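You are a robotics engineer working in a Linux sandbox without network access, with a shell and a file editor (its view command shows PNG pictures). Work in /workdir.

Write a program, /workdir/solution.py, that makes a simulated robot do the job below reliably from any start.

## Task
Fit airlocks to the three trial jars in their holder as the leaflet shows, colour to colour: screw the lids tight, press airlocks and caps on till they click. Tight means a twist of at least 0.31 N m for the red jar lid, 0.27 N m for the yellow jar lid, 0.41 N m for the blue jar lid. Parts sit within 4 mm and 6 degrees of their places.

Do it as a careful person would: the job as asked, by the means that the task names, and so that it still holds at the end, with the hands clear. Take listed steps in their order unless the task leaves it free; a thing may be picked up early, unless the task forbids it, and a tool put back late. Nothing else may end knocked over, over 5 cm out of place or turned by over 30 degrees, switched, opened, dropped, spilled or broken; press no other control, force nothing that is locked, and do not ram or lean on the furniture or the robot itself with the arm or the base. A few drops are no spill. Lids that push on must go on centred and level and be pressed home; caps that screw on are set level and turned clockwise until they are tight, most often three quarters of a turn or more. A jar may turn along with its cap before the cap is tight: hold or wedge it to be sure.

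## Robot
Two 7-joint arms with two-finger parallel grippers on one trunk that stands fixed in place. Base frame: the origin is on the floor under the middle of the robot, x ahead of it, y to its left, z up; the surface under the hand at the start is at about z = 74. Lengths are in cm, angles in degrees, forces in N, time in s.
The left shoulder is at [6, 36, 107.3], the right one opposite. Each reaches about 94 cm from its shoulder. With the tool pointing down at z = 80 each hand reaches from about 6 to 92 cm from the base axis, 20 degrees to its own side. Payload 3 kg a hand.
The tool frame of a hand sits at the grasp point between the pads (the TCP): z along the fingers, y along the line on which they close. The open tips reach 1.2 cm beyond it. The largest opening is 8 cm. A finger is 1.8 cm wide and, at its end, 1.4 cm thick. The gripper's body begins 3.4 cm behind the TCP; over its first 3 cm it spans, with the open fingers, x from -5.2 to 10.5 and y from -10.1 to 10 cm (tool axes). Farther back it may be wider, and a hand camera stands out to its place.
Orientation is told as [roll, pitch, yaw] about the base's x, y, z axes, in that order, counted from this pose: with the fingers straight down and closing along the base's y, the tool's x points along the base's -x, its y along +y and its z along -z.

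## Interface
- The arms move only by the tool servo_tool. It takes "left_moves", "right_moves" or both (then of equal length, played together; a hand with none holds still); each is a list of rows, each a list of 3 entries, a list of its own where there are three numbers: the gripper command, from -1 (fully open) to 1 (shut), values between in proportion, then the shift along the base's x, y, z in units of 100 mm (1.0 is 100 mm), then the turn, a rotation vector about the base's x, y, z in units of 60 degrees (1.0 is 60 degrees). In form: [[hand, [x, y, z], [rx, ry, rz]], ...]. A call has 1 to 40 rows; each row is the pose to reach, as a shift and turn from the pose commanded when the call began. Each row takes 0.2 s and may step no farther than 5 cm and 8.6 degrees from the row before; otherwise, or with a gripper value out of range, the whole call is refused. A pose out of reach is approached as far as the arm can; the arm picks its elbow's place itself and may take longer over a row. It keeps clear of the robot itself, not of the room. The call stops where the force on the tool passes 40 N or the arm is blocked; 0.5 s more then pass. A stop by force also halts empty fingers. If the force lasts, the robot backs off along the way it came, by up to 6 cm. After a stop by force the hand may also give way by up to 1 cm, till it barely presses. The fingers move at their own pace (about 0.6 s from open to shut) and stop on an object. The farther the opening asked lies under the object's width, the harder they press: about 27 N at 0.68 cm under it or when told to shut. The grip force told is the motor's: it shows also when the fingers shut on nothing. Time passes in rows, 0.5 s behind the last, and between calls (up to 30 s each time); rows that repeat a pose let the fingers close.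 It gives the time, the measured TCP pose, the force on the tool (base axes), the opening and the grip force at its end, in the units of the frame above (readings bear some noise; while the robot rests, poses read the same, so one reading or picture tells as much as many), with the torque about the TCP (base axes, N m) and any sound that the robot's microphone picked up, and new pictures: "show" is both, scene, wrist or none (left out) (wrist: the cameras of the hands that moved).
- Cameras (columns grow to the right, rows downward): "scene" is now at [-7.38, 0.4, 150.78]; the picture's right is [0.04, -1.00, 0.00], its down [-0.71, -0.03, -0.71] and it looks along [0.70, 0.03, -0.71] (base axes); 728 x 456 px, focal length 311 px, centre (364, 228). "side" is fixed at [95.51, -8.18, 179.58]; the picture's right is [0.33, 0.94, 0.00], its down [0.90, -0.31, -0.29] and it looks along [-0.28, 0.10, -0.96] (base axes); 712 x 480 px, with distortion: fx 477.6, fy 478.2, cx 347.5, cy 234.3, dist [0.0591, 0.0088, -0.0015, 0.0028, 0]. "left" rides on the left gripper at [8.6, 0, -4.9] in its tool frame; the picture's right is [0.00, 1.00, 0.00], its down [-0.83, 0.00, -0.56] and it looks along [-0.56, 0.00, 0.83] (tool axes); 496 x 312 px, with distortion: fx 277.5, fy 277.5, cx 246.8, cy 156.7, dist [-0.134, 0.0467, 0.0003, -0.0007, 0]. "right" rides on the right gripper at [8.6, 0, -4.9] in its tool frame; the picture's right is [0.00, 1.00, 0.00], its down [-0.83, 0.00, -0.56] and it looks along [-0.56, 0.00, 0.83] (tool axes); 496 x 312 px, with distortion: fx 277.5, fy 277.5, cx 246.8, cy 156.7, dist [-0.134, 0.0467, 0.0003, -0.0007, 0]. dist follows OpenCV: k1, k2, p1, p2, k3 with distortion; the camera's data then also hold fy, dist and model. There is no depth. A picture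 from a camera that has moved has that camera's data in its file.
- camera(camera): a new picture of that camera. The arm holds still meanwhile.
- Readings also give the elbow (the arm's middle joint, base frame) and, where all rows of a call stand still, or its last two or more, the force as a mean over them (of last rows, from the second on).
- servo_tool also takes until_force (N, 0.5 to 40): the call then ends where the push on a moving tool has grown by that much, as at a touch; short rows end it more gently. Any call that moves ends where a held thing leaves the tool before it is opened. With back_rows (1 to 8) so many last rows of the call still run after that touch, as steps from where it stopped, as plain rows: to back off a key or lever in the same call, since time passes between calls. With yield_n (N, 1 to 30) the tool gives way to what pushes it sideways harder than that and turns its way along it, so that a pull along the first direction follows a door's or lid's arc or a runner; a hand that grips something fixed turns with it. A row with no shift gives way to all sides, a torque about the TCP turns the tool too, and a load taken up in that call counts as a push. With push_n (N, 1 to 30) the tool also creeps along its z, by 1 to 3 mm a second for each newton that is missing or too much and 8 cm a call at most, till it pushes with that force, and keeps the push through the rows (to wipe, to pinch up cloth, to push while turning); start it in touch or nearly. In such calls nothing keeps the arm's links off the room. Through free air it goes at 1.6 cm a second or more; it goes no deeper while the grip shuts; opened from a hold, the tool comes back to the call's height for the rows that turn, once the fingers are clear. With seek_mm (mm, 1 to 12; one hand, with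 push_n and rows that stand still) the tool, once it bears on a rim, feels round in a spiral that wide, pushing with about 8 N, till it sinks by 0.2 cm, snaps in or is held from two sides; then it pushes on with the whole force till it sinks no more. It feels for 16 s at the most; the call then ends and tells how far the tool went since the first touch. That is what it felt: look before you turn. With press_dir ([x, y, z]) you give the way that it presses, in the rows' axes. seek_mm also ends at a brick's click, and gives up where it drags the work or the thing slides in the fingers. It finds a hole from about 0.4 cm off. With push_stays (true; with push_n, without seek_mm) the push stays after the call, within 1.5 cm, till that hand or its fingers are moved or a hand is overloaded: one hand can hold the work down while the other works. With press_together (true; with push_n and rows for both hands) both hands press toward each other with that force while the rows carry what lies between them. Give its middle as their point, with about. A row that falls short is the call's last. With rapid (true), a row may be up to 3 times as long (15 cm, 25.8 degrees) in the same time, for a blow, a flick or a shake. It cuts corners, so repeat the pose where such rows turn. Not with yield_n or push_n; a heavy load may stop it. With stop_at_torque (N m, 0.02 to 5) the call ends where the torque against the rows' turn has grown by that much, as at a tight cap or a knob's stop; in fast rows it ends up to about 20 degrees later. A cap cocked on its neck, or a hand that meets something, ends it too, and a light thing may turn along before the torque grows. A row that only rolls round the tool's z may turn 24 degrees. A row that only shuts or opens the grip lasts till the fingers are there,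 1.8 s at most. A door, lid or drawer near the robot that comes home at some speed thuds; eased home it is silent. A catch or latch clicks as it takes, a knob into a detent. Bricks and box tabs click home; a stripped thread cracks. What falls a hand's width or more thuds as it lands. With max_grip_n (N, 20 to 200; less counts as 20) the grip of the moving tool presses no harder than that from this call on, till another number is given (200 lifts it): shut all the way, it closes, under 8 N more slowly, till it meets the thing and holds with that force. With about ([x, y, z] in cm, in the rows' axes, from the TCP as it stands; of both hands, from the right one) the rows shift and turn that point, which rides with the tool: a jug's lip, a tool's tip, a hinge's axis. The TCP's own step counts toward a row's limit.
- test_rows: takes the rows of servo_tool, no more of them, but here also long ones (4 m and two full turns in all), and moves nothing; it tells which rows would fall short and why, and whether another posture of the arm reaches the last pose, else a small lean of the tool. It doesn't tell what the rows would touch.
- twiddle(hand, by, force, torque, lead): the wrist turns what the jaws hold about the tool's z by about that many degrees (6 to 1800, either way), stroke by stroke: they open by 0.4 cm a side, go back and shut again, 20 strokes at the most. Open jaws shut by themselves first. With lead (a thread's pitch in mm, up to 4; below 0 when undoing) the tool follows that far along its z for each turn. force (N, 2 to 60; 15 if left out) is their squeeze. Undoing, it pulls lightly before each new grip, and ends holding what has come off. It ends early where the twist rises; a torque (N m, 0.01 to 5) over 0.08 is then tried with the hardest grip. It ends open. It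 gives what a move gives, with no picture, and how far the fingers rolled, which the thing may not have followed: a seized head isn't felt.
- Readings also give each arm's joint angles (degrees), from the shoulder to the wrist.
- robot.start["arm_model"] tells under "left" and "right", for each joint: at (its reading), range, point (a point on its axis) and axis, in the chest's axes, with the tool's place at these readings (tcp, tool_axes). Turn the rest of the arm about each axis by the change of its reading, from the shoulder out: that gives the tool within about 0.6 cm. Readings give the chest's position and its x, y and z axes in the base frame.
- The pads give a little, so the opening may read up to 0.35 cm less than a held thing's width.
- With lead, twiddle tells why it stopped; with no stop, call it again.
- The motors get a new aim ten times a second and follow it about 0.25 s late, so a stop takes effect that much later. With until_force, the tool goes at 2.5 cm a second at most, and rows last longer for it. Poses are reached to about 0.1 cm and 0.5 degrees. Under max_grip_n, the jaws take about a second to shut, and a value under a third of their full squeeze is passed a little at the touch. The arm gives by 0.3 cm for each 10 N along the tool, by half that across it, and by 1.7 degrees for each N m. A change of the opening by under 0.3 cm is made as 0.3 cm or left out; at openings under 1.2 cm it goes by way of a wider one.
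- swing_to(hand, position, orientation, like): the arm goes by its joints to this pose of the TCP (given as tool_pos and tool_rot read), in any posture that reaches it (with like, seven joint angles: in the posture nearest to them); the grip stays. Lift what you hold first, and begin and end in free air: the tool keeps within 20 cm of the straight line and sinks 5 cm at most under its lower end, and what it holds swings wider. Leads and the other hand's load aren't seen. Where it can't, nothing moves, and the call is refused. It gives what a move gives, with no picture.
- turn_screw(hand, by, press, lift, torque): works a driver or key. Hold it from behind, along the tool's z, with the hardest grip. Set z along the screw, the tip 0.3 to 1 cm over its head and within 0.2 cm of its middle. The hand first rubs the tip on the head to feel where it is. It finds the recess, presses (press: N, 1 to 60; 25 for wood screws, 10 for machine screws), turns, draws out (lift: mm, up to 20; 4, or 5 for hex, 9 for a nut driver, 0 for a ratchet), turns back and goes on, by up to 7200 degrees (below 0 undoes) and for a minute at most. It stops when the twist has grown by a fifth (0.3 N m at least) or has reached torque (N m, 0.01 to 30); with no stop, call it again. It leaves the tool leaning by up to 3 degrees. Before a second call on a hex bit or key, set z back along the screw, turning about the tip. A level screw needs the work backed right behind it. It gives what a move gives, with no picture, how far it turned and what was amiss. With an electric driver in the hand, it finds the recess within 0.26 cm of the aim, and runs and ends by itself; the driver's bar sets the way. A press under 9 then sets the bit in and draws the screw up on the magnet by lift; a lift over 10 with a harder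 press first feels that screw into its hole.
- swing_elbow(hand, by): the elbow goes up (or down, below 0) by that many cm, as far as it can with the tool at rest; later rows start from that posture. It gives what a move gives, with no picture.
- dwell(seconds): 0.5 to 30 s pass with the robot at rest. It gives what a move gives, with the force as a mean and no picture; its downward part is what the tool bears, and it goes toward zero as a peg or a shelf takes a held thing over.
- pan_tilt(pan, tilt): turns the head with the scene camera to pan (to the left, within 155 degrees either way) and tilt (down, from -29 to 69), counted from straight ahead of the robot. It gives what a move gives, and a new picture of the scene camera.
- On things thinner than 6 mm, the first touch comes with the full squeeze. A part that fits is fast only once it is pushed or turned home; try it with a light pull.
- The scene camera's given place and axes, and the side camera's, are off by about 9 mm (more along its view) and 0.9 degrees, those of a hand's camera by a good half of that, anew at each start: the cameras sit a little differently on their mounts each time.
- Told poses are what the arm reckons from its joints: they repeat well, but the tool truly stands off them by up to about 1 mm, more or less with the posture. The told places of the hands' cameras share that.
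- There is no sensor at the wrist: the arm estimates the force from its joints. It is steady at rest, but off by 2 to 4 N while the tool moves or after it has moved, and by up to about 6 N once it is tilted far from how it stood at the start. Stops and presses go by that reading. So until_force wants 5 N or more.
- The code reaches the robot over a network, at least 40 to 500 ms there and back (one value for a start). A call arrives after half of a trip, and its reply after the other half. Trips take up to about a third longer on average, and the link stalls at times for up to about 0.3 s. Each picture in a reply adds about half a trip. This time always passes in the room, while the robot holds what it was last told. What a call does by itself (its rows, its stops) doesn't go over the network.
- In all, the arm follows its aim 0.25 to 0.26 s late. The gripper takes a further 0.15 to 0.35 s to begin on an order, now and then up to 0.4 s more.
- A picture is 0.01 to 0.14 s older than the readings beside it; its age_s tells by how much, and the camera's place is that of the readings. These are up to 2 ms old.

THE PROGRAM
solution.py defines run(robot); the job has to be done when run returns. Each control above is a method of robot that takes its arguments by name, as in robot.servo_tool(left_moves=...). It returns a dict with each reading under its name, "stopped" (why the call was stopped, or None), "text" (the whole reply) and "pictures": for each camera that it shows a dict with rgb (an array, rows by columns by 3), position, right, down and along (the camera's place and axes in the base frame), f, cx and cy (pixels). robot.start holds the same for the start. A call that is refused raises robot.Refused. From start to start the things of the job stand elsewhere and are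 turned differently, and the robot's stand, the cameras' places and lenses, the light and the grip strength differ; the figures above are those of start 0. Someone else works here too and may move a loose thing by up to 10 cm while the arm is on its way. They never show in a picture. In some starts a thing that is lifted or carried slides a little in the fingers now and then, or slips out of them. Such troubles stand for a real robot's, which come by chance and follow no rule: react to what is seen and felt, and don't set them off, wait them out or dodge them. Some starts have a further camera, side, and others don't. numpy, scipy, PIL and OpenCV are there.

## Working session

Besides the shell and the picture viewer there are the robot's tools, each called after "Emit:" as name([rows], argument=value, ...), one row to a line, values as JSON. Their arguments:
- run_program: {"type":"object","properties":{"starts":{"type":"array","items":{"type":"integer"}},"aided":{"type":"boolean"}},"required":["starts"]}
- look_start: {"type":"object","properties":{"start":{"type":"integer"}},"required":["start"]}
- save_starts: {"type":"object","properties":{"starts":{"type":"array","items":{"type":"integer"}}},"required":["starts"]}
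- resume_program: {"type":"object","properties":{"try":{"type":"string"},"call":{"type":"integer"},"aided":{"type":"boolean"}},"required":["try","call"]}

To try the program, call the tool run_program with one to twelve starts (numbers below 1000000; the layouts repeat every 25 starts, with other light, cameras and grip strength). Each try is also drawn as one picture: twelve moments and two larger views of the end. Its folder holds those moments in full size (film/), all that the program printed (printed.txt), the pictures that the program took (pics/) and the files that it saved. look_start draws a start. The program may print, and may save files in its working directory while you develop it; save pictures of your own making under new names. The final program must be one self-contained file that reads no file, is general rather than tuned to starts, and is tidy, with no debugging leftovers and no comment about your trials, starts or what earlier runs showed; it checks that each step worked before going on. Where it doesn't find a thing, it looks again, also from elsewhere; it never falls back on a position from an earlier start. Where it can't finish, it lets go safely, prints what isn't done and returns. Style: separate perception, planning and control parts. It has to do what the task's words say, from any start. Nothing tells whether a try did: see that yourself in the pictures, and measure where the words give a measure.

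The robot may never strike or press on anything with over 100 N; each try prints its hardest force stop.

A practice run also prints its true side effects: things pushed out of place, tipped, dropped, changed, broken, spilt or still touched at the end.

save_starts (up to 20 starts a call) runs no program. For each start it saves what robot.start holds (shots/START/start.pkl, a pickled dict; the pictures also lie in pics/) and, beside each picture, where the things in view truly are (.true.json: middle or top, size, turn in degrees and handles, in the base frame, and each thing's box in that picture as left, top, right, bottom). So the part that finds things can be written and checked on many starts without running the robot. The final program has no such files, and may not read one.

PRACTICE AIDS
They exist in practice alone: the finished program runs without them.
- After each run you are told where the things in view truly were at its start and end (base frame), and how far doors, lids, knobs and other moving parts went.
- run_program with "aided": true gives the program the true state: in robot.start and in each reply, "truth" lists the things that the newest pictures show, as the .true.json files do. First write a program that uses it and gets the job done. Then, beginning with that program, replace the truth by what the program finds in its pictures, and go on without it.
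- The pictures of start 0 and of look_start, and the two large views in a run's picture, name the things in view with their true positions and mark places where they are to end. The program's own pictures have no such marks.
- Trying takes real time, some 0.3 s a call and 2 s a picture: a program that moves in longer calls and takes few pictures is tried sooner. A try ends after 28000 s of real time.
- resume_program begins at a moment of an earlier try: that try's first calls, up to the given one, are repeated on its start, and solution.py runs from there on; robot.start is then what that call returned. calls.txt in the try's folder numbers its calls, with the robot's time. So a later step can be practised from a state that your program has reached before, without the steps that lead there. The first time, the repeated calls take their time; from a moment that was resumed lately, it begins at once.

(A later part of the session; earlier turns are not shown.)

Emit:
run_program(starts=[330,331,332,333,334,335,336,337,338,339])

```text
start 330: the program ran to its end; ended at 1133 s after 486 calls; force stops 0; side effects: none; picture: runs/033_start330/film.png
truly, at the start (base frame, cm): red trial jar middle [75.8, 1.1, 80.4], turned 25.0 degrees; white float middle [68.9, -1.7, 76.6], turned -78.0 degrees; yellow trial jar middle [81.1, 27.2, 79.4], turned 14.0 degrees; white float middle [64.0, -29.0, 76.0], turned 44.0 degrees; blue trial jar middle [75.1, 14.9, 80.4], turned -93.0 degrees; white float middle [62.6, -36.9, 76.0], turned -46.0 degrees; red jar lid middle [64.1, 29.4, 75.9], turned -11.0 degrees; red airlock middle [66.5, -32.6, 76.6], turned -93.0 degrees; red airlock cap middle [76.8, -12.3, 75.6], turned 8.0 degrees; yellow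 jar lid middle [65.6, 16.6, 75.9], turned 24.0 degrees; yellow airlock middle [84.5, -45.5, 75.7], turned -48.0 degrees; yellow airlock cap middle [52.4, -40.0, 74.6], turned -18.0 degrees; blue jar lid middle [48.2, 23.9, 75.4], turned -137.0 degrees; blue airlock middle [76.0, -21.1, 76.6], turned -179.0 degrees; blue airlock cap middle [61.3, -43.7, 74.6], turned 139.0 degrees; jar holder middle [59.0, -4.0, 76.8], turned -90.0 degrees
truly, at the end (base frame, cm): red trial jar middle [59.9, 5.6, 81.4], turned -34.0 degrees; white float middle [60.0, 5.5, 90.8], turned -122.0 degrees; yellow trial jar middle [59.7, -4.0, 81.4], turned -18.0 degrees; white float middle [59.8, -4.2, 90.8], turned -17.0 degrees; blue trial jar middle [59.8, -13.6, 81.4], turned 118.0 degrees; white float middle [59.9, -13.7, 90.8], turned 173.0 degrees; red jar lid middle [59.9, 5.6, 86.6], turned -108.0 degrees; red airlock middle [59.9, 5.6, 89.6], turned 45.0 degrees; red airlock cap middle [59.9, 5.6, 93.2], turned 165.0 degrees; yellow jar lid middle [59.7, -4.0, 86.6], turned -72.0 degrees; yellow airlock middle [59.7, -4.0, 89.6], turned -31.0 degrees; yellow airlock cap middle [59.7, -4.0, 93.2], turned -94.0 degrees; blue jar lid middle [59.8, -13.6, 86.6], turned 24.0 degrees; blue airlock middle [59.8, -13.6, 89.6], turned 155.0 degrees; blue airlock cap middle [59.8, -13.6, 93.2], turned -57.0 degrees; straining cloth middle [62.0, -55.1, 76.0], its own corners [[58.6, -49.5, 74.1], [57.1, -59.5, 74.1], [64.2, -63.0, 74.1], [67.8, -45.5, 74.1]], 29% lying open
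the white float isn't where it was
red stack: done
yellow stack: done
blue stack: done

start 331: the program ran to its end; ended at 1141 s after 516 calls; force stops 0; side effects: none; picture: runs/033_start331/film.png
truly, at the start (base frame, cm): red trial jar middle [77.5, 6.1, 80.4], turned 102.0 degrees; white float middle [73.7, -13.5, 76.6], turned 112.0 degrees; yellow trial jar middle [77.2, 43.2, 76.8], turned -2.0 degrees; white float middle [69.5, -21.7, 76.6], turned 117.0 degrees; blue trial jar middle [79.8, 20.6, 80.4], turned -3.0 degrees; white float middle [84.9, -23.3, 75.0], turned -95.0 degrees; red jar lid middle [67.1, 32.2, 75.9], turned -54.0 degrees; red airlock middle [69.1, -28.0, 76.6], turned -115.0 degrees; red airlock cap middle [76.5, -3.7, 75.6], turned -2.0 degrees; yellow jar lid middle [68.5, 21.0, 75.9], turned -90.0 degrees; yellow airlock middle [91.5, -34.3, 75.7], turned 174.0 degrees; yellow airlock cap middle [64.8, -35.8, 74.6], turned -47.0 degrees; blue jar lid middle [56.6, 30.6, 75.9], turned -45.0 degrees; blue airlock middle [79.7, -14.8, 76.6], turned -82.0 degrees; blue airlock cap middle [49.8, -6.7, 74.6], turned 149.0 degrees; jar holder middle [64.0, 1.0, 76.8], turned -90.0 degrees
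truly, at the end (base frame, cm): red trial jar middle [65.0, 10.4, 81.4], turned 154.0 degrees; white float middle [64.8, -8.6, 90.8], turned 106.0 degrees; yellow trial jar middle [64.9, 0.9, 81.4], turned 161.0 degrees; white float middle [65.0, 0.8, 90.8], turned -152.0 degrees; blue trial jar middle [64.9, -8.6, 81.4], turned -50.0 degrees; white float middle [65.0, 10.3, 90.8], turned -91.0 degrees; red jar lid middle [65.0, 10.4, 86.6], turned 114.0 degrees; red airlock middle [65.0, 10.4, 89.6], turned -41.0 degrees; red airlock cap middle [65.0, 10.4, 93.2], turned -145.0 degrees; yellow jar lid middle [64.9, 0.9, 86.6], turned -165.0 degrees; yellow airlock middle [64.9, 0.9, 89.6], turned -73.0 degrees; yellow airlock cap middle [64.9, 0.9, 93.2], turned 16.0 degrees; blue jar lid middle [64.9, -8.6, 86.6], turned -11.0 degrees; blue airlock middle [64.9, -8.6, 89.6], turned -180.0 degrees; blue airlock cap middle [64.9, -8.6, 93.2], turned 21.0 degrees; straining cloth middle [67.0, -50.1, 76.0], its own corners [[63.6, -44.5, 74.1], [62.1, -54.5, 74.1], [69.2, -58.0, 74.1], [72.8, -40.5, 74.1]], 29% lying open
the blue jar slipped out of the left hand
red stack: done
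yellow stack: done
blue stack: done

start 332: the program ran to its end; ended at 1082 s after 529 calls; force stops 0; side effects: none; picture: runs/033_start332/film.png
truly, at the start (base frame, cm): red trial jar middle [74.5, 14.0, 80.4], turned -104.0 degrees; white float middle [78.8, -10.9, 75.1], turned -83.0 degrees; yellow trial jar middle [80.1, 37.4, 79.4], turned -36.0 degrees; white float middle [64.5, -19.0, 76.6], turned -90.0 degrees; blue trial jar middle [72.5, 26.0, 80.4], turned -90.0 degrees; white float middle [67.3, -23.3, 76.6], turned 127.0 degrees; red jar lid middle [62.3, 38.6, 75.9], turned -99.0 degrees; red airlock middle [73.0, -19.0, 79.3], turned -90.0 degrees; red airlock cap middle [68.9, 4.1, 75.6], turned 11.0 degrees; yellow jar lid middle [63.5, 26.0, 75.9], turned -90.0 degrees; yellow airlock middle [76.5, -24.1, 76.6], turned -168.0 degrees; yellow airlock cap middle [62.2, -13.2, 75.6], turned -130.0 degrees; blue jar lid middle [52.4, 39.6, 75.7], turned 170.0 degrees; blue airlock middle [74.8, 5.3, 76.6], turned -156.0 degrees; blue airlock cap middle [44.1, -1.5, 74.6], turned 169.0 degrees; jar holder middle [59.0, 6.0, 76.8], turned -90.0 degrees
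truly, at the end (base frame, cm): red trial jar middle [59.8, 15.4, 81.4], turned -35.0 degrees; white float middle [60.0, 15.6, 90.8], turned -127.0 degrees; yellow trial jar middle [59.8, 6.2, 81.4], turned -66.0 degrees; white float middle [59.7, -3.4, 90.8], turned 121.0 degrees; blue trial jar middle [59.7, -3.3, 81.4], turned -20.0 degrees; white float middle [59.8, 6.2, 90.8], turned -165.0 degrees; red jar lid middle [59.8, 15.4, 86.6], turned 116.0 degrees; red airlock middle [59.8, 15.4, 89.6], turned -97.0 degrees; red airlock cap middle [59.8, 15.4, 93.2], turned -14.0 degrees; yellow jar lid middle [59.8, 6.2, 86.6], turned -171.0 degrees; yellow airlock middle [59.8, 6.2, 89.6], turned -44.0 degrees; yellow airlock cap middle [59.8, 6.2, 93.2], turned 177.0 degrees; blue jar lid middle [59.7, -3.3, 86.6], turned 47.0 degrees; blue airlock middle [59.7, -3.3, 89.6], turned 42.0 degrees; blue airlock cap middle [59.7, -3.3, 93.2], turned 27.0 degrees; straining cloth middle [62.0, -45.1, 76.0], its own corners [[58.6, -39.5, 74.1], [57.1, -49.5, 74.1], [64.2, -53.0, 74.1], [67.8, -35.5, 74.1]], 29% lying open
the blue jar isn't where it was
red stack: done
yellow stack: done
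blue stack: done

start 333: the program ran to its end; ended at 1202 s after 510 calls; force stops 0; side effects: none; picture: runs/033_start333/film.png
truly, at the start (base frame, cm): red trial jar middle [72.5, 12.0, 80.4], turned -90.0 degrees; white float middle [73.4, 3.6, 76.6], turned -168.0 degrees; yellow trial jar middle [75.4, 46.1, 76.8], turned -23.0 degrees; white float middle [73.5, -34.9, 75.0], turned -4.0 degrees; blue trial jar middle [72.5, 21.0, 80.4], turned -90.0 degrees; white float middle [64.5, -30.0, 76.6], turned -90.0 degrees; red jar lid middle [62.1, 34.6, 75.9], turned -11.0 degrees; red airlock middle [76.4, -23.5, 76.6], turned 99.0 degrees; red airlock cap middle [68.1, -18.1, 75.6], turned -11.0 degrees; yellow jar lid middle [63.5, 21.0, 75.9], turned -90.0 degrees; yellow airlock middle [68.6, -30.6, 76.6], turned 88.0 degrees; yellow airlock cap middle [47.7, -6.7, 74.6], turned -163.0 degrees; blue jar lid middle [47.9, 30.1, 75.0], turned -28.0 degrees; blue airlock middle [73.8, -14.1, 76.6], turned 168.0 degrees; blue airlock cap middle [56.0, -22.4, 75.6], turned 54.0 degrees; jar holder middle [59.0, 1.0, 76.8], turned -90.0 degrees
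truly, at the end (base frame, cm): red trial jar middle [59.7, 10.4, 81.4], turned 101.0 degrees; white float middle [60.0, 1.1, 90.8], turned -178.0 degrees; yellow trial jar middle [60.0, 1.0, 81.4], turned -136.0 degrees; white float middle [59.9, -8.6, 90.8], turned -147.0 degrees; blue trial jar middle [59.8, -8.7, 81.4], turned -127.0 degrees; white float middle [59.8, 10.3, 90.8], turned 91.0 degrees; red jar lid middle [59.7, 10.4, 86.6], turned 80.0 degrees; red airlock middle [59.7, 10.4, 89.6], turned -169.0 degrees; red airlock cap middle [59.7, 10.4, 93.2], turned 86.0 degrees; yellow jar lid middle [60.0, 1.0, 86.6], turned -123.0 degrees; yellow airlock middle [60.0, 1.0, 89.6], turned 93.0 degrees; yellow airlock cap middle [60.0, 1.0, 93.2], turned 149.0 degrees; blue jar lid middle [59.8, -8.7, 86.6], turned 169.0 degrees; blue airlock middle [59.8, -8.7, 89.6], turned -158.0 degrees; blue airlock cap middle [59.8, -8.7, 93.2], turned 152.0 degrees; straining cloth middle [62.0, -50.1, 76.0], its own corners [[58.6, -44.5, 74.1], [57.1, -54.5, 74.1], [64.2, -58.0, 74.1], [67.8, -40.5, 74.1]], 29% lying open
red stack: done
yellow stack: done
blue stack: done

start 334: the program ran to its end; ended at 854 s after 440 calls; force stops 0; side effects: none; picture: runs/033_start334/film.png
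truly, at the start (base frame, cm): red trial jar middle [73.6, -3.9, 80.4], turned 140.0 degrees; white float middle [66.0, -21.5, 76.6], turned 16.0 degrees; yellow trial jar middle [76.4, 33.5, 79.4], turned 101.0 degrees; white float middle [66.3, -28.4, 76.6], turned -90.0 degrees; blue trial jar middle [72.5, 16.0, 80.4], turned -90.0 degrees; white float middle [66.5, -37.4, 76.6], turned 80.0 degrees; red jar lid middle [63.5, 25.0, 75.9], turned -90.0 degrees; red airlock middle [73.0, -29.0, 79.3], turned -90.0 degrees; red airlock cap middle [71.8, 7.1, 75.6], turned -104.0 degrees; yellow jar lid middle [63.5, 16.0, 75.9], turned -90.0 degrees; yellow airlock middle [71.0, -45.2, 75.7], turned 81.0 degrees; yellow airlock cap middle [44.4, -15.5, 74.6], turned -133.0 degrees; blue jar lid middle [58.2, 33.1, 75.0], turned 153.0 degrees; blue airlock middle [76.8, -16.6, 76.6], turned 68.0 degrees; blue airlock cap middle [53.6, -42.6, 74.6], turned -179.0 degrees; jar holder middle [59.0, -4.0, 76.8], turned -90.0 degrees
truly, at the end (base frame, cm): red trial jar middle [60.0, 5.3, 81.4], turned -179.0 degrees; white float middle [59.5, -3.9, 90.8], turned -82.0 degrees; yellow trial jar middle [59.7, -4.0, 81.4], turned -40.0 degrees; white float middle [59.9, -13.7, 90.8], turned 0.0 degrees; blue trial jar middle [60.0, -13.6, 81.4], turned 122.0 degrees; white float middle [60.1, 5.4, 90.8], turned -94.0 degrees; red jar lid middle [60.0, 5.3, 86.6], turned 176.0 degrees; red airlock middle [60.0, 5.3, 89.6], turned -45.0 degrees; red airlock cap middle [60.0, 5.3, 93.2], turned 114.0 degrees; yellow jar lid middle [59.7, -4.0, 86.6], turned -178.0 degrees; yellow airlock middle [59.7, -4.0, 89.6], turned 8.0 degrees; yellow airlock cap middle [59.7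, -4.0, 93.2], turned 99.0 degrees; blue jar lid middle [60.0, -13.6, 86.6], turned -124.0 degrees; blue airlock middle [60.0, -13.6, 89.6], turned -65.0 degrees; blue airlock cap middle [60.0, -13.6, 93.3], turned -96.0 degrees; straining cloth middle [62.0, -55.1, 76.0], its own corners [[58.6, -49.5, 74.1], [57.1, -59.5, 74.1], [64.2, -63.0, 74.1], [67.8, -45.5, 74.1]], 29% lying open
red stack: done
yellow stack: done
blue stack: done

start 335: the program ran to its end; ended at 1247 s after 572 calls; force stops 0; side effects: none; picture: runs/033_start335/film.png
truly, at the start (base frame, cm): red trial jar middle [70.6, 12.9, 80.4], turned 96.0 degrees; white float middle [78.7, 5.0, 75.0], turned 87.0 degrees; yellow trial jar middle [75.2, 48.7, 76.8], turned 5.0 degrees; white float middle [64.5, -19.0, 76.6], turned -90.0 degrees; blue trial jar middle [71.5, 22.4, 80.4], turned 132.0 degrees; white float middle [80.3, -18.5, 75.1], turned 88.0 degrees; red jar lid middle [63.0, 41.0, 75.7], turned 93.0 degrees; red airlock middle [69.3, -20.2, 76.6], turned -168.0 degrees; red airlock cap middle [69.8, -3.4, 75.6], turned 135.0 degrees; yellow jar lid middle [63.5, 26.0, 75.9], turned -90.0 degrees; yellow airlock middle [73.0, -25.0, 79.3], turned -90.0 degrees; yellow airlock cap middle [48.2, -6.9, 74.6], turned -154.0 degrees; blue jar lid middle [53.4, 36.6, 75.9], turned 114.0 degrees; blue airlock middle [78.2, -9.4, 76.5], turned -13.0 degrees; blue airlock cap middle [57.3, -27.0, 75.6], turned -115.0 degrees; jar holder middle [59.0, 6.0, 76.8], turned -90.0 degrees
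truly, at the end (base frame, cm): red trial jar middle [59.8, 15.6, 81.4], turned 23.0 degrees; white float middle [59.9, 15.7, 90.8], turned -38.0 degrees; yellow trial jar middle [59.9, 6.1, 81.4], turned 50.0 degrees; white float middle [59.9, 6.1, 90.8], turned -7.0 degrees; blue trial jar middle [59.7, -3.6, 81.4], turned -157.0 degrees; white float middle [59.7, -3.5, 90.8], turned -89.0 degrees; red jar lid middle [59.8, 15.6, 86.6], turned -143.0 degrees; red airlock middle [59.8, 15.6, 89.6], turned 56.0 degrees; red airlock cap middle [59.8, 15.6, 93.2], turned 151.0 degrees; yellow jar lid middle [59.9, 6.1, 86.6], turned 75.0 degrees; yellow airlock middle [59.9, 6.1, 89.6], turned -45.0 degrees; yellow airlock cap middle [59.9, 6.1, 93.2], turned -124.0 degrees; blue jar lid middle [59.7, -3.6, 86.6], turned 150.0 degrees; blue airlock middle [59.7, -3.6, 89.6], turned -45.0 degrees; blue airlock cap middle [59.7, -3.6, 93.2], turned 155.0 degrees; straining cloth middle [62.0, -45.1, 76.0], its own corners [[58.6, -39.5, 74.1], [57.1, -49.5, 74.1], [64.2, -53.0, 74.1], [67.8, -35.5, 74.1]], 29% lying open
the red airlock slipped out of the left hand
the white float can't be fitted as it is held
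red stack: done
yellow stack: done
blue stack: done

start 336: the program ran to its end; ended at 2556 s after 1065 calls; force stops 0; side effects: none; picture: runs/033_start336/film.png
truly, at the start (base frame, cm): red trial jar middle [73.2, -1.1, 80.4], turned -51.0 degrees; white float middle [64.5, -23.0, 76.6], turned -90.0 degrees; yellow trial jar middle [76.4, 28.6, 80.4], turned -106.0 degrees; white float middle [64.5, -29.0, 76.6], turned -90.0 degrees; blue trial jar middle [72.6, 12.5, 80.4], turned 140.0 degrees; white float middle [64.4, -32.9, 76.6], turned 127.0 degrees; red jar lid middle [63.5, 25.0, 75.9], turned -90.0 degrees; red airlock middle [81.0, -28.5, 75.6], turned 94.0 degrees; red airlock cap middle [69.3, -10.2, 75.6], turned -166.0 degrees; yellow jar lid middle [63.5, 16.0, 75.9], turned -90.0 degrees; yellow airlock middle [94.0, -23.5, 76.0], turned -68.0 degrees; yellow airlock cap middle [59.5, -34.7, 75.6], turned 174.0 degrees; blue jar lid middle [52.5, 29.0, 75.8], turned 57.0 degrees; blue airlock middle [71.8, -17.7, 76.7], turned 77.0 degrees; blue airlock cap middle [42.6, -14.2, 74.6], turned 98.0 degrees; jar holder middle [59.0, -4.0, 76.8], turned -90.0 degrees
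truly, at the end (base frame, cm): red trial jar middle [59.8, 5.5, 81.4], turned -49.0 degrees; white float middle [59.8, 5.5, 90.8], turned -173.0 degrees; yellow trial jar middle [60.0, -3.9, 81.4], turned 116.0 degrees; white float middle [60.0, -13.7, 90.8], turned -105.0 degrees; blue trial jar middle [60.0, -13.6, 81.4], turned -155.0 degrees; white float middle [64.4, -32.9, 76.6], turned 127.0 degrees; red jar lid middle [59.8, 5.5, 86.6], turned 147.0 degrees; red airlock middle [59.8, 5.5, 89.6], turned -101.0 degrees; red airlock cap middle [59.8, 5.5, 93.2], turned -54.0 degrees; yellow jar lid middle [60.0, -3.9, 86.6], turned -166.0 degrees; yellow airlock middle [93.8, -23.3, 76.0], turned -68.0 degrees; yellow airlock cap middle [59.5, -34.7, 75.6], turned 174.0 degrees; blue jar lid middle [60.0, -13.6, 86.6], turned -69.0 degrees; blue airlock middle [60.0, -13.6, 89.6], turned -81.0 degrees; blue airlock cap middle [60.0, -13.6, 93.2], turned -22.0 degrees; straining cloth middle [62.0, -55.1, 76.0], its own corners [[58.6, -49.5, 74.1], [57.1, -59.5, 74.1], [64.2, -63.0, 74.1], [67.8, -45.5, 74.1]], 29% lying open
the blue jar isn't where it was
no airlock for the yellow stack is found and in reach
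no airlock for the yellow stack is found and in reach
no airlock for the yellow stack is found and in reach
no airlock for the yellow stack is found and in reach
no airlock for the yellow stack is found and in reach
red stack: done
yellow stack: not done: airlock, float, cap
blue stack: done

start 337: the program ran to its end; ended at 915 s after 466 calls; force stops 0; side effects: none; picture: runs/033_start337/film.png
truly, at the start (base frame, cm): red trial jar middle [72.5, 2.0, 80.4], turned -90.0 degrees; white float middle [68.6, -21.1, 76.6], turned 41.0 degrees; yellow trial jar middle [85.8, 23.1, 76.8], turned 94.0 degrees; white float middle [64.5, -34.0, 76.6], turned -90.0 degrees; blue trial jar middle [70.0, 11.0, 80.4], turned 20.0 degrees; white float middle [78.7, -32.2, 75.0], turned -89.0 degrees; red jar lid middle [61.7, 25.6, 75.8], turned -144.0 degrees; red airlock middle [73.0, -34.0, 79.3], turned -90.0 degrees; red airlock cap middle [75.9, -18.4, 75.6], turned 59.0 degrees; yellow jar lid middle [72.7, -8.4, 75.9], turned -58.0 degrees; yellow airlock middle [73.0, -40.0, 79.3], turned -90.0 degrees; yellow airlock cap middle [50.3, -16.3, 75.3], turned 80.0 degrees; blue jar lid middle [49.4, 19.1, 75.6], turned 83.0 degrees; blue airlock middle [73.0, -28.0, 79.3], turned -90.0 degrees; blue airlock cap middle [56.3, -48.0, 74.6], turned -100.0 degrees; jar holder middle [59.0, -9.0, 76.8], turned -90.0 degrees
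truly, at the end (base frame, cm): red trial jar middle [59.8, 0.5, 81.4], turned -168.0 degrees; white float middle [59.8, -9.2, 90.8], turned -4.0 degrees; yellow trial jar middle [59.7, -9.1, 81.4], turned 16.0 degrees; white float middle [59.7, 0.5, 90.8], turned -15.0 degrees; blue trial jar middle [59.7, -18.4, 81.4], turned -25.0 degrees; white float middle [59.5, -18.3, 90.8], turned 37.0 degrees; red jar lid middle [59.8, 0.5, 86.6], turned 141.0 degrees; red airlock middle [59.8, 0.5, 89.6], turned -90.0 degrees; red airlock cap middle [59.8, 0.5, 93.2], turned 103.0 degrees; yellow jar lid middle [59.7, -9.1, 86.6], turned 122.0 degrees; yellow airlock middle [59.7, -9.1, 89.6], turned -112.0 degrees; yellow airlock cap middle [59.7, -9.1, 93.2], turned 57.0 degrees; blue jar lid middle [59.7, -18.4, 86.6], turned -142.0 degrees; blue airlock middle [59.7, -18.4, 89.6], turned 0.0 degrees; blue airlock cap middle [59.7, -18.4, 93.2], turned 132.0 degrees; straining cloth middle [61.8, -59.8, 75.9], its own corners [[58.5, -53.7, 74.1], [57.1, -64.4, 74.1], [64.2, -68.0, 74.1], [68.0, -50.4, 74.1]], 30% lying open
the red lid slipped out of the left hand
red stack: done
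yellow stack: done
blue stack: done

start 338: the program ran to its end; ended at 2472 s after 1035 calls; force stops 0; side effects: none; picture: runs/033_start338/film.png
truly, at the start (base frame, cm): red trial jar middle [77.9, -3.5, 80.4], turned 162.0 degrees; white float middle [77.5, -12.2, 76.6], turned 134.0 degrees; yellow trial jar middle [85.4, 24.5, 79.4], turned -140.0 degrees; white float middle [73.2, -31.1, 76.6], turned 24.0 degrees; blue trial jar middle [79.5, 9.6, 80.4], turned 7.0 degrees; white float middle [84.2, -41.0, 75.0], turned 93.0 degrees; red jar lid middle [68.5, 20.0, 75.9], turned -90.0 degrees; red airlock middle [78.0, -34.0, 79.3], turned -90.0 degrees; red airlock cap middle [73.2, -17.6, 75.6], turned -55.0 degrees; yellow jar lid middle [68.5, 11.0, 75.9], turned -90.0 degrees; yellow airlock middle [76.1, -51.9, 75.7], turned 81.0 degrees; yellow airlock cap middle [64.5, -36.0, 75.6], turned -25.0 degrees; blue jar lid middle [59.7, 23.9, 75.9], turned -1.0 degrees; blue airlock middle [84.2, -26.5, 75.6], turned -1.0 degrees; blue airlock cap middle [68.0, -47.9, 74.6], turned 96.0 degrees; jar holder middle [64.0, -9.0, 76.8], turned -90.0 degrees
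truly, at the end (base frame, cm): red trial jar middle [64.9, 0.4, 81.4], turned -158.0 degrees; white float middle [64.9, 0.3, 90.8], turned 134.0 degrees; yellow trial jar middle [64.7, -9.2, 81.4], turned 76.0 degrees; white float middle [73.2, -31.1, 76.6], turned 24.0 degrees; blue trial jar middle [64.8, -18.7, 81.4], turned -57.0 degrees; white float middle [64.8, -9.3, 90.8], turned -133.0 degrees; red jar lid middle [64.9, 0.4, 86.6], turned 175.0 degrees; red airlock middle [64.9, 0.4, 89.6], turned -82.0 degrees; red airlock cap middle [64.9, 0.4, 93.2], turned -71.0 degrees; yellow jar lid middle [64.7, -9.2, 86.6], turned -178.0 degrees; yellow airlock middle [64.7, -9.2, 89.6], turned -116.0 degrees; yellow airlock cap middle [64.7, -9.2, 93.2], turned -41.0 degrees; blue jar lid middle [64.8, -18.7, 86.6], turned -178.0 degrees; blue airlock middle [11.6, 17.8, 6.2], turned 172.0 degrees; blue airlock cap middle [68.0, -47.9, 74.6], turned 96.0 degrees; straining cloth middle [67.0, -60.1, 76.0], its own corners [[63.6, -54.5, 74.1], [62.1, -64.5, 74.1], [69.2, -68.0, 74.1], [72.8, -50.5, 74.1]], 29% lying open
the blue airlock slipped out of the right hand
no airlock for the blue stack is found and in reach
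no airlock for the blue stack is found and in reach
no airlock for the blue stack is found and in reach
no airlock for the blue stack is found and in reach
no airlock for the blue stack is found and in reach
red stack: done
yellow stack: done
blue stack: not done: airlock, float, cap

start 339: the program ran to its end; ended at 1187 s after 589 calls; force stops 0; side effects: none; picture: runs/033_start339/film.png
truly, at the start (base frame, cm): red trial jar middle [78.3, 2.7, 80.4], turned -139.0 degrees; white float middle [73.4, -10.6, 76.6], turned 75.0 degrees; yellow trial jar middle [78.5, 45.1, 76.8], turned 1.0 degrees; white float middle [73.4, -31.9, 76.6], turned 27.0 degrees; blue trial jar middle [77.5, 21.0, 80.4], turned -90.0 degrees; white float middle [83.9, -23.6, 75.0], turned 87.0 degrees; red jar lid middle [68.0, 33.9, 75.9], turned -178.0 degrees; red airlock middle [73.6, -23.9, 76.6], turned -179.0 degrees; red airlock cap middle [74.3, 14.8, 75.6], turned -97.0 degrees; yellow jar lid middle [68.5, 21.0, 75.9], turned -90.0 degrees; yellow airlock middle [92.7, -31.0, 75.7], turned -13.0 degrees; yellow airlock cap middle [61.5, -21.0, 75.6], turned 83.0 degrees; blue jar lid middle [53.4, 29.1, 75.5], turned -47.0 degrees; blue airlock middle [74.6, -17.6, 76.6], turned -17.0 degrees; blue airlock cap middle [67.9, -31.9, 75.6], turned 110.0 degrees; jar holder middle [64.0, 1.0, 76.8], turned -90.0 degrees
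truly, at the end (base frame, cm): red trial jar middle [64.9, 10.4, 81.4], turned -103.0 degrees; white float middle [64.4, 1.0, 90.8], turned 30.0 degrees; yellow trial jar middle [64.7, 1.1, 81.4], turned -104.0 degrees; white float middle [65.0, 10.3, 90.8], turned 166.0 degrees; blue trial jar middle [64.7, -8.3, 81.4], turned -128.0 degrees; white float middle [64.8, -8.5, 90.8], turned 162.0 degrees; red jar lid middle [64.9, 10.4, 86.6], turned -11.0 degrees; red airlock middle [64.9, 10.4, 89.6], turned 66.0 degrees; red airlock cap middle [64.9, 10.4, 93.2], turned -69.0 degrees; yellow jar lid middle [64.7, 1.1, 86.6], turned -172.0 degrees; yellow airlock middle [64.7, 1.1, 89.6], turned 52.0 degrees; yellow airlock cap middle [64.7, 1.1, 93.2], turned 144.0 degrees; blue jar lid middle [64.7, -8.3, 86.6], turned 145.0 degrees; blue airlock middle [64.7, -8.3, 89.6], turned -76.0 degrees; blue airlock cap middle [64.7, -8.3, 93.2], turned -48.0 degrees; straining cloth middle [67.0, -50.1, 76.0], its own corners [[63.6, -44.5, 74.1], [62.1, -54.5, 74.1], [69.2, -58.0, 74.1], [72.8, -40.5, 74.1]], 29% lying open
the yellow jar slipped out of the left hand
the red airlock slipped out of the right hand
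red stack: done
yellow stack: done
blue stack: done
```

```bash
cd /workdir && ls runs/033_start338 runs/033_start338/film && ls runs/033_start338/pics | wc -l && head -c 600 runs/033_start338/calls.txt && grep -n -i "left the\|thud\|slip" runs/033_start338/calls.txt | head
```

```text
runs/033_start338:
calls.txt
film
film.png
pics
printed.txt
solution.py

runs/033_start338/film:
00_0s.png
01_46s.png
02_164s.png
03_256s.png
04_399s.png
05_633s.png
06_962s.png
07_1129s.png
08_1408s.png
09_1690s.png
10_2089s.png
11_2472s.png
676
1 2.7 s swing_to
2 5.4 s swing_to
3 6.6 s pan_tilt
4 10.6 s swing_to
5 13.3 s swing_to
6 14.1 s servo_tool
7 16.3 s swing_to
8 17.1 s servo_tool
9 18.7 s swing_to
10 19.5 s servo_tool
11 22.4 s swing_to
12 23.2 s servo_tool
13 25.3 s swing_to
14 26.1 s servo_tool
15 28.9 s swing_to
16 29.7 s servo_tool
17 32.3 s swing_to
18 33.1 s servo_tool
19 36.1 s swing_to
20 36.9 s servo_tool
21 38.8 s swing_to
22 39.6 s servo_tool
23 41.6 s swing_to
24 45.7 s swing_to
25 46.5 s servo_tool
26 48.9 s swing_to
27 49.7 s servo_tool
28 52.0 s swing_to
29 52.8 s servo_tool
30 55.8 s swing_to
31 56.6 s servo_to
```

View /workdir/runs/033_start338/film.png

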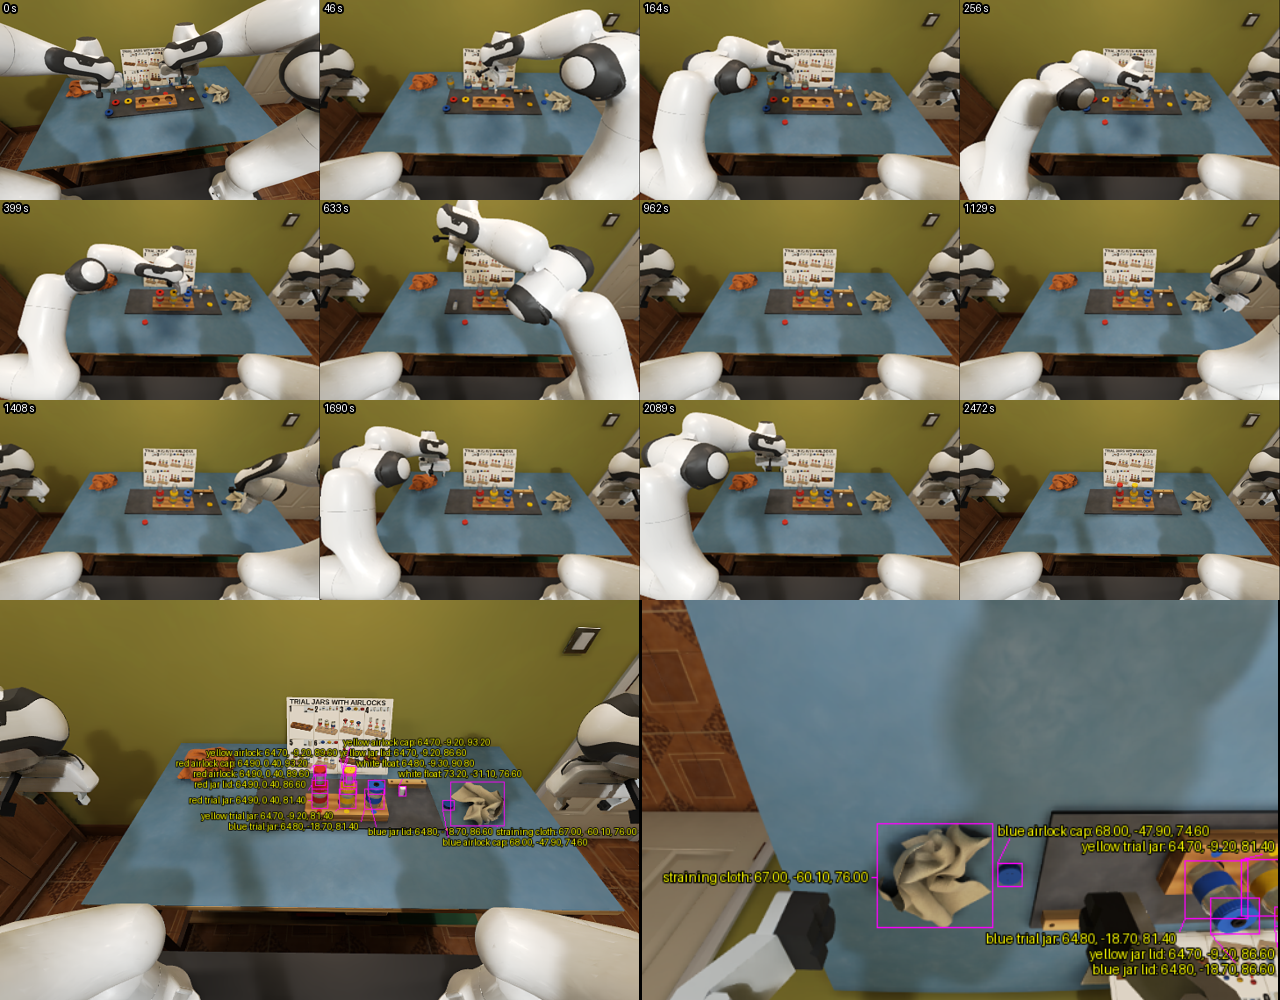

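View /workdir/runs/033_start338/film/05_633s.png

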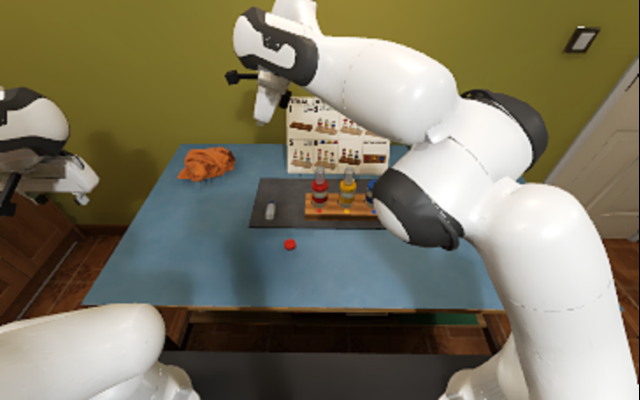

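```bash
cd /workdir && awk '$2>560 && $2<720' runs/033_start338/calls.txt | tr '\n' ';' ; ls runs/033_start338/pics | grep json | sed -n 1,80p | tr '\n' ' '; cat src/6_plan.py
```

```text
298 560.2 s servo_tool;299 561.0 s servo_tool;300 562.4 s servo_tool;301 565.1 s servo_tool;302 569.2 s servo_tool;303 570.2 s servo_tool;304 571.4 s servo_tool;305 572.2 s servo_tool;306 598.7 s servo_tool;307 599.9 s servo_tool;308 603.5 s swing_to;309 605.2 s servo_tool;310 606.0 s servo_tool;311 607.2 s servo_tool;312 609.0 s servo_tool;313 610.8 s servo_tool;314 611.8 s servo_tool;315 612.6 s servo_tool;316 615.9 s servo_tool;317 619.1 s swing_to;318 620.9 s servo_tool;319 624.9 s servo_tool;320 626.1 s servo_tool;321 627.3 s servo_tool;322 630.1 s servo_tool;323 632.7 s servo_tool;324 638.7 s swing_to;325 641.3 s servo_tool;326 642.1 s servo_tool;327 643.4 s servo_tool;328 645.2 s servo_tool;329 646.4 s servo_tool;330 647.4 s servo_tool;331 650.4 s servo_tool;332 651.6 s servo_tool;333 653.2 s servo_tool;334 657.8 s swing_to;335 658.7 s servo_tool;336 662.2 s swing_to;337 663.0 s servo_tool;338 666.1 s swing_to;339 667.0 s servo_tool;340 673.2 s swing_to;341 674.0 s servo_tool;342 680.7 s swing_to;343 683.2 s swing_to;344 684.3 s pan_tilt;345 687.8 s swing_to;346 690.5 s swing_to;347 691.4 s servo_tool;348 693.5 s swing_to;349 694.3 s servo_tool;350 695.7 s swing_to;351 696.7 s servo_tool;352 699.5 s swing_to;353 700.3 s servo_tool;354 702.5 s swing_to;355 703.4 s servo_tool;356 705.4 s swing_to;357 706.2 s servo_tool;358 708.9 s swing_to;359 709.7 s servo_tool;360 712.6 s swing_to;361 713.4 s servo_tool;362 715.5 s swing_to;363 716.4 s servo_tool;364 718.6 s swing_to;000_left.json 000_right.json 000_scene.json 000_side.json 004_scene.json 008_left.json 010_left.json 013_left.json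 015_left.json 018_left.json 020_left.json 023_left.json 025_left.json 028_left.json 032_right.json 034_right.json 037_right.json 039_right.json 042_right.json 044_right.json 047_right.json 049_right.json 052_right.json 056_right.json 062_right.json 068_right.json 083_left.json 092_left.json 099_left.json 1001_left.json 1005_left.json 1009_right.json 1011_right.json 1013_right.json 1015_right.json 1017_right.json 1022_right.json 1032_right.json 1037_right.json 1043_right.json 1047_right.json 1055_right.json 1060_right.json 1064_right.json 1072_right.json 1078_right.json 1083_right.json 108_right.json 1092_right.json 1098_right.json 117_right.json 124_right.json 132_left.json 141_left.json 148_left.json 153_left.json 162_left.json 174_left.json 181_left.json 190_left.json 202_left.json 208_left.json 216_left.json 228_left.json 235_left.json 253_left.json 260_right.json 282_right.json 284_right.json 301_right.json 307_right.json 320_right.json 326_right.json 332_right.json 340_right.json 346_right.json 352_right.json 357_right.json 369_right.json 378_right.json 

# ======================================================================== planning: grasps

SIDES = {"left": 1, "right": -1}
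PARKING = {side: np.array([36.0, 56.0 * sign, 108.0]) for side, sign in SIDES.items()}
HOVER = 2.5  # how far over a rim a part is held to be lined up
SPOTS = {(x, sign * y): cost for sign in (-1, 1) for x, y, cost in (  # to put parts aside, in the holder's frame
    (-1, 27, 0), (8, 27, 0), (-1, 22, 0.1), (8, 21, 0.2), (-15, 28, 0.4), (-15, 19, 0.4), (-16, 9, 0.8), (-17, 37, 1))}


@dataclass(eq=False)
class Grasp:
    """The tool's pose in the frame of a part."""
    offset: np.ndarray
    rot: np.ndarray
    width: float
    cost: float = 0.0
    spread: float = 0.0  # how much wider the jaws have to be to get round the part


def across(kind, height, slant, side=-1, short=0.0, cost=0.0):
    """Jaws across a part, the tool slanted from its axis, the camera toward its top (1) or its foot (-1)."""
    z = -turn(Y, slant) @ UP
    return Grasp(height * UP + short * X, np.column_stack([np.cross(side * Y, z), side * Y, z]), 2 * kind.widest, cost)


def lengthwise(height, short, width, skew, lean, side, cost):
    """Jaws on the two ends of a part, turned from its axis by the skew and leaning about their closing line."""
    axes = turn(X, skew) @ turn(UP, lean) @ np.column_stack([np.cross(side * UP, -X), side * UP, -X])
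    return Grasp(height * UP + short * X, axes, width, cost)


def skewed(grasp, degrees):
    """A grasp with the jaws turned about the tool's z; as they close, they turn the part square."""
    a = np.radians(abs(degrees))
    return replace(grasp, rot=grasp.rot @ turn(UP, degrees), cost=grasp.cost + a * 2.5,
                   spread=grasp.width * (1 / np.cos(a) - 1) + 1.8 * np.tan(a))


def clear_of(kind, grasps):
    body = Part.at(kind, "white", np.zeros(3), UP)
    return [grasp for grasp in grasps if body.distance(PALM_POINTS @ grasp.rot.T + grasp.offset).min() > 0.3]


def slants(most, step):
    return [(slant, side) for slant in np.arange(0, most + 1, step) for side in (-1, 1) if slant or side < 0]


@cache
def fitting_grasps(kind):
    """The ways to hold a part from which it can be fitted; the hand's camera has to see what matters."""
    if kind is JAR:
        found = [across(kind, t, slant, side, 0, slant / 200 + 0.15 * (side > 0) + abs(t - 2.3) / 5)
                 for t in (2.3, 2.8) for slant, side in slants(90, 15)]
    elif kind is AIRLOCK:
        found = [across(kind, t, slant, side, short, abs(slant - 30) / 100 + abs(t - 2.4) / 10 + short / 3)
                 for t in (2.4, 1.0) for slant, side in slants(90, 10) for short in (0, 0.6) if side < 0]
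    elif kind is FLOAT:
        found = [across(kind, t, slant, side, short, slant / 200 + 0.1 * (side > 0) + abs(t - 1.7) / 5 + short / 4)
                 for t in (1.7, 1.2) for slant, side in slants(90, 10) for short in (0, 0.4, 0.7) if slant or not short]
    else:
        found = [across(kind, 1.4 - kind.half, 0)]
    return clear_of(kind, found)


@cache
def moving_grasps(kind):
    """The ways to hold a part that do for getting it out of a tight place."""
    if kind in (LID, CAP):
        return [across(kind, 1.4 - kind.half + slant / 100, slant, side, short, slant / 60 + short / 2)
                for slant, side in slants(40, 10) for short in (0, 0.4)]
    heights = {JAR: (2.3, 0, -2.3, -4.2), AIRLOCK: (3.3, 1.5, -0.8), FLOAT: (1.5, 0.8, 0, -0.8, -1.5)}[kind]
    found = [across(kind, t, slant, side, short, abs(t) / kind.half / 3 + short / 3)
             for t in heights for slant, side in slants(150, 10) for short in (0.3, 0.7)]
    leans = list(product(range(-50, 51, 10), (-1, 1)))
    if kind is AIRLOCK:
        found += [replace(across(kind, -3.4, slant, side, 0.3, 1.0), width=0.9)
                  for slant, side in slants(170, 10) if slant > 60]
        found += [skewed(grasp, degrees) for grasp in found if grasp.offset[0] < 0.5 for degrees in (-25, 25)]
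        found += [lengthwise(0.85, 1.8, 6.1, skew, 0, side, 1.0) for skew in (-8, 0, 8) for side in (-1, 1)]
        found += [replace(lengthwise(0.85, 1.6, 6.1, skew, lean, side, 1.3), spread=0.7)
                  for skew in (-15, 15) for lean, side in leans]
        found += [lengthwise(1.1, 0.5, 6.5, skew, lean, side, 0.8) for skew in (-30, 30) for lean, side in leans]
    if kind is FLOAT:
        found += [lengthwise(0, short, 3.3 + abs(skew) / 35, skew, 0, side, 0.3 + abs(skew) / 40)
                  for short in (0.35, 0.75) for skew in (-20, 0, 20) for side in (-1, 1)]
        found += [lengthwise(0, 0.6, 3.8, skew, lean, side, 1.0 + abs(skew) / 40)
                  for skew in (-55, -40, -25, 25, 40, 55) for lean, side in leans]
    return clear_of(kind, found)


@dataclass
class Stance:
    """A pose of the tool at a part, the way back from it, and the arm and the posture that reach it."""
    grasp: Grasp
    position: np.ndarray
    rot: np.ndarray
    back: np.ndarray
    cost: float
    opening: float = 0.0
    side: str = None
    joints: np.ndarray = None


def stack(stances, *names):
    return (np.array([getattr(stance, name) for stance in stances]) for name in names)


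def with_room(room, stances):
    """Those stances that the open hand can come down to, each with its opening and the cost of tight room."""
    positions, rots, backs = stack(stances, "position", "rot", "back")
    widths = np.array([stance.grasp.width + stance.grasp.spread for stance in stances])
    openings, worth = widths.copy(), np.full(len(stances), -np.inf)
    for gap, loss in ((0.35, 0.45), (0.8, 0.0)):
        opening = np.minimum(widths + 2 * gap, 8.0)
        free = np.where(np.isfinite(worth) | (gap < 0.5), np.inf, 0)
        for share, lift in ((0, 0), (0.5, 0), (1, 0), (1, 4), (1, 9)):
            k = np.nonzero(free > 0.03)[0]
            if len(k):
                at = positions[k] + share * backs[k] + lift * UP
                free[k] = np.minimum(free[k], room.hand_room(at, rots[k], opening[k]))
        better = (free > 0.03) & (free - loss > worth)
        openings[better], worth[better] = opening[better], free[better] - loss
    return [replace(stance, opening=opening, cost=stance.cost + 0.4 * (1.5 - free) ** 2)
            for stance, opening, free in zip(stances, openings, worth) if np.isfinite(free)]


def within_reach(side, kinematics, room, stances):
    """Those stances that an arm reaches, each with its posture and the cost of its strain."""
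    positions, rots, backs = stack(stances, "position", "rot", "back")
    joints, strain = kinematics.solve(positions, rots)
    before, reached = kinematics.track(joints, positions + backs, rots, 10, False)
    links = np.minimum(room.link_room(kinematics, joints), room.link_room(kinematics, before))
    margin = np.minimum(kinematics.margin(joints), kinematics.margin(before))
    apart = np.linalg.norm((positions - PARKING[side] * [1, -1, 1])[:, :2], axis=1) > 33
    cramped = ramp(kinematics.links(before)[:, 2, 0], 28, 18)  # the wrist comes near the trunk
    rises = kinematics.track(before, positions + backs + 10 * UP, rots, 6, False)[1]
    costs = strain + 0.1 * (3 - links) + cramped + 0.7 * ~rises
    costs = np.where(reached & apart & (links > 0.5) & (margin > 4), costs, np.inf)
    return [replace(stance, side=side, joints=q, cost=stance.cost + cost)
            for stance, q, cost in zip(stances, joints, costs) if np.isfinite(cost)]


def best_stance(arms, room, stances, further=lambda stance: 0.0, slack=0.5):
    """A cheap stance that one of the arms can take, counting the cost of what follows from it."""
    stances, best = sorted(stances, key=lambda stance: stance.cost), None
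    for first in range(0, len(stances), 200):
        if best and stances[first].cost + slack > best.cost:
            break
        roomy = with_room(room, stances[first:first + 200])
        roomy = [stance for stance in roomy if not best or stance.cost < best.cost]
        reached = [stance for arm in arms.items() for stance in within_reach(*arm, room, roomy)] if roomy else []
        for stance in sorted(reached, key=lambda stance: stance.cost):
            if best and stance.cost + slack / 2 > best.cost:
                break
            stance.cost += further(stance)
            if stance.cost < (best.cost if best else np.inf):
                best = stance
    return best


def spun(part, step):
    """The part's axes rolled about its axis, from where x is as steep as it can be."""
    lead = UP if abs(part.axis[2]) < 0.999 else X
    x = unit(lead - part.axis * (part.axis @ lead))
    return np.column_stack([x, np.cross(part.axis, x), part.axis]) @ turn(UP, np.arange(0, 360, step))


def from_above(part, grasps, cost=0.0):
    """The stances at a part that rests on the bench. Jaws that close level are preferred."""
    frames, found = spun(part, 15 if abs(part.axis[2]) > 0.95 else 7.5), []
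    for grasp in grasps:
        positions, rots = part.centre + frames @ grasp.offset, frames @ grasp.rot
        lowest = placed(corners(*PALM[0]), positions, rots)[..., 2].min(1)
        found += [Stance(grasp, positions[k], rots[k], -4.5 * rots[k, :, 2], cost + grasp.cost + 3 * rots[k, 2, 1] ** 2)
                  for k in np.nonzero((rots[:, 2, 2] < -0.45) & (lowest > TABLE + 0.25))[0]]
    return found


def at_seat(seat, grasp):
    """The stances that hold a part at its seat. A float is let go as deep in its cup as the fingers allow."""
    frames, rise = spun(seat, 7.5), 0.0
    positions, rots = seat.centre + frames @ grasp.offset, frames @ grasp.rot
    if seat.kind is FLOAT:
        rim = seat.centre[2] + TOUCH[FLOAT] - FLOAT.half
        rise = max(0.0, rim + 0.35 - placed(finger_points(grasp.width), positions, rots)[..., 2].min())
    return [Stance(grasp, position + rise * UP, rot, (TOUCH[seat.kind] - rise + HOVER) * UP, 0.3 * rise)
            for position, rot in zip(positions, rots) if rise < 3.7]


def set_down(bench, part, grasp):
    """The stances that hold a part just over a free spot, standing or with its top toward the robot."""
    kind, found = part.kind, []
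    room = Room(bench, [other for other in bench.parts if other is not part])
    axes = [(UP, 0.0)] * (kind is not AIRLOCK)
    if kind.half > kind.widest:
        axes += [(turn(UP, heading) @ -bench.holder.rot[:, 0], 0.2 + abs(heading) / 150)
                 for heading in range(-135, 181, 45)]
    for (spot, spot_cost), (axis, axis_cost) in product(SPOTS.items(), axes):
        centre = bench.holder.world(np.r_[spot, 0])
        centre[2] = bench.floors(centre)[0] + kind.reach_down(axis[2]) + 0.4
        there = Part.at(kind, part.colour, centre, axis)
        free = room.distance(there.hull()[None], 8)[0]
        if free > 2.5:
            found += from_above(there, [grasp], spot_cost + axis_cost + ramp(free, 8, 2.5))
    return found


def plan_taking(arms, room, part, grasps, releases):
    """The best stance to take a part with a grasp from which one of its releases can be reached."""
    @cache
    def cost_of_release(grasp, side):
        stance = best_stance({side: arms[side]}, room, releases(grasp))
        return stance.cost if stance else np.inf

    return best_stance(arms, room, from_above(part, grasps), lambda stance: cost_of_release(stance.grasp, stance.side))


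def walled_in(arms, bench, part):
    """Whether the stacks will leave no way to take a part by the time its turn comes."""
    kinds = list(SEATS)
    room = Room(bench, [bench.seat(kind, colour) for kind in kinds[:kinds.index(part.kind) + 1] for colour in COLOURS])
    grasps = fitting_grasps(CAP) if part.kind is CAP else moving_grasps(part.kind)
    return best_stance(arms, room, from_above(part, grasps), slack=np.inf) is None


def viewing_pose(target, rot, distance):
    return target - rot @ (LENS + distance * SIGHT)


def plan_look(arms, room, target, heading, lean, distance):
    """A stance from which a hand's camera looks at a point, about with a heading, a lean and from a distance."""
    stances, open_hand = [], Grasp(np.zeros(3), np.eye(3), 8.0)
    for aside, more, scale in product(range(-40, 41, 20), (-15, 0, 15), (1, 1.25, 1.5)):
        rot = tool_axes(heading + aside, lean + more)
        position = viewing_pose(target, rot, distance * scale)
        sight = target - np.outer(np.arange(4, distance * scale), rot @ SIGHT)
        cost = abs(aside) / 80 + abs(more) / 100 + scale + 2 * (room.gap(sight[None], 1)[0] < 0.7)
        if room.gap(placed(PALM_POINTS, position[None], rot[None]), 2)[0] > 1.5:
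            stances.append(Stance(open_hand, position, rot, np.zeros(3), cost))
    return best_stance(arms, room, stances)


# ======================================================================== planning: ways

UNFOLDED = np.radians([0, 15, 0, 100, 0, 65, -45])  # a posture high over the bench, for ways out of awkward ones


def raised(kinematics, pose, heights):
    """Postures with the tool straight over a pose (position, rot, joints), at each height or as near as it gets."""
    position, rot, joints = pose
    above = position + np.outer(np.maximum(heights - position[2], 0), UP)
    q, reached = kinematics.track(np.tile(joints, (len(above), 1)), above, rot, 15, False)
    reached &= kinematics.margin(q) > min(3, kinematics.margin(joints))
    return q[np.maximum.accumulate(np.arange(len(q)) * reached)]


def swings(kinematics, first, last, count):
    """The postures after the first that split a swing so that the tool keeps near the straight line."""
    q = np.linspace(first, last, count + 1)
    positions, rots = kinematics.forward(q)[:2]
    return kinematics.track(q, np.linspace(positions[0], positions[-1], count + 1), rots, 8 * (count > 1), False)[0][1:]


def swing_room(kinematics, room, stops, points):
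    """How much room the arm and the points that ride on its tool have in the swings from stop to stop."""
    least = np.inf
    for first, last in pairwise(stops):
        q = np.linspace(first, last, 6 + int(np.abs(last - first).sum() * 5))
        positions, rots = kinematics.forward(q)[:2]
        off = np.linalg.norm(np.cross(positions - positions[0], unit(positions[-1] - positions[0] + 1e-6)), axis=1)
        if off.max() > 15 or positions[[0, -1], 2].min() - positions[:, 2].min() > 4:
            return -np.inf
        least = min(least, room.gap(placed(points, positions, rots), 3).min(), room.link_room(kinematics, q).min())
    return least


def plan_way(kinematics, room, start, end, points):
    """The postures of a way that rises from one pose, swings across and ends over another; and its room."""
    heights = np.arange(TABLE + 8, TABLE + 45, 4)
    ends, best = list(zip(raised(kinematics, start, heights), raised(kinematics, end, heights))), (None, -np.inf)
    for detour, count, (first, last) in product(([], [UNFOLDED]), (1, 2, 4), ends):
        if detour and best[1] > 1.0:
            break
        stops = np.vstack([first, *(swings(kinematics, *leg, count) for leg in pairwise([first, *detour, last]))])
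        free = swing_room(kinematics, room, stops, points)
        if free > best[1] + 0.2:
            best = stops, free
        if free > 2.5:
            return stops, free
    return best
```

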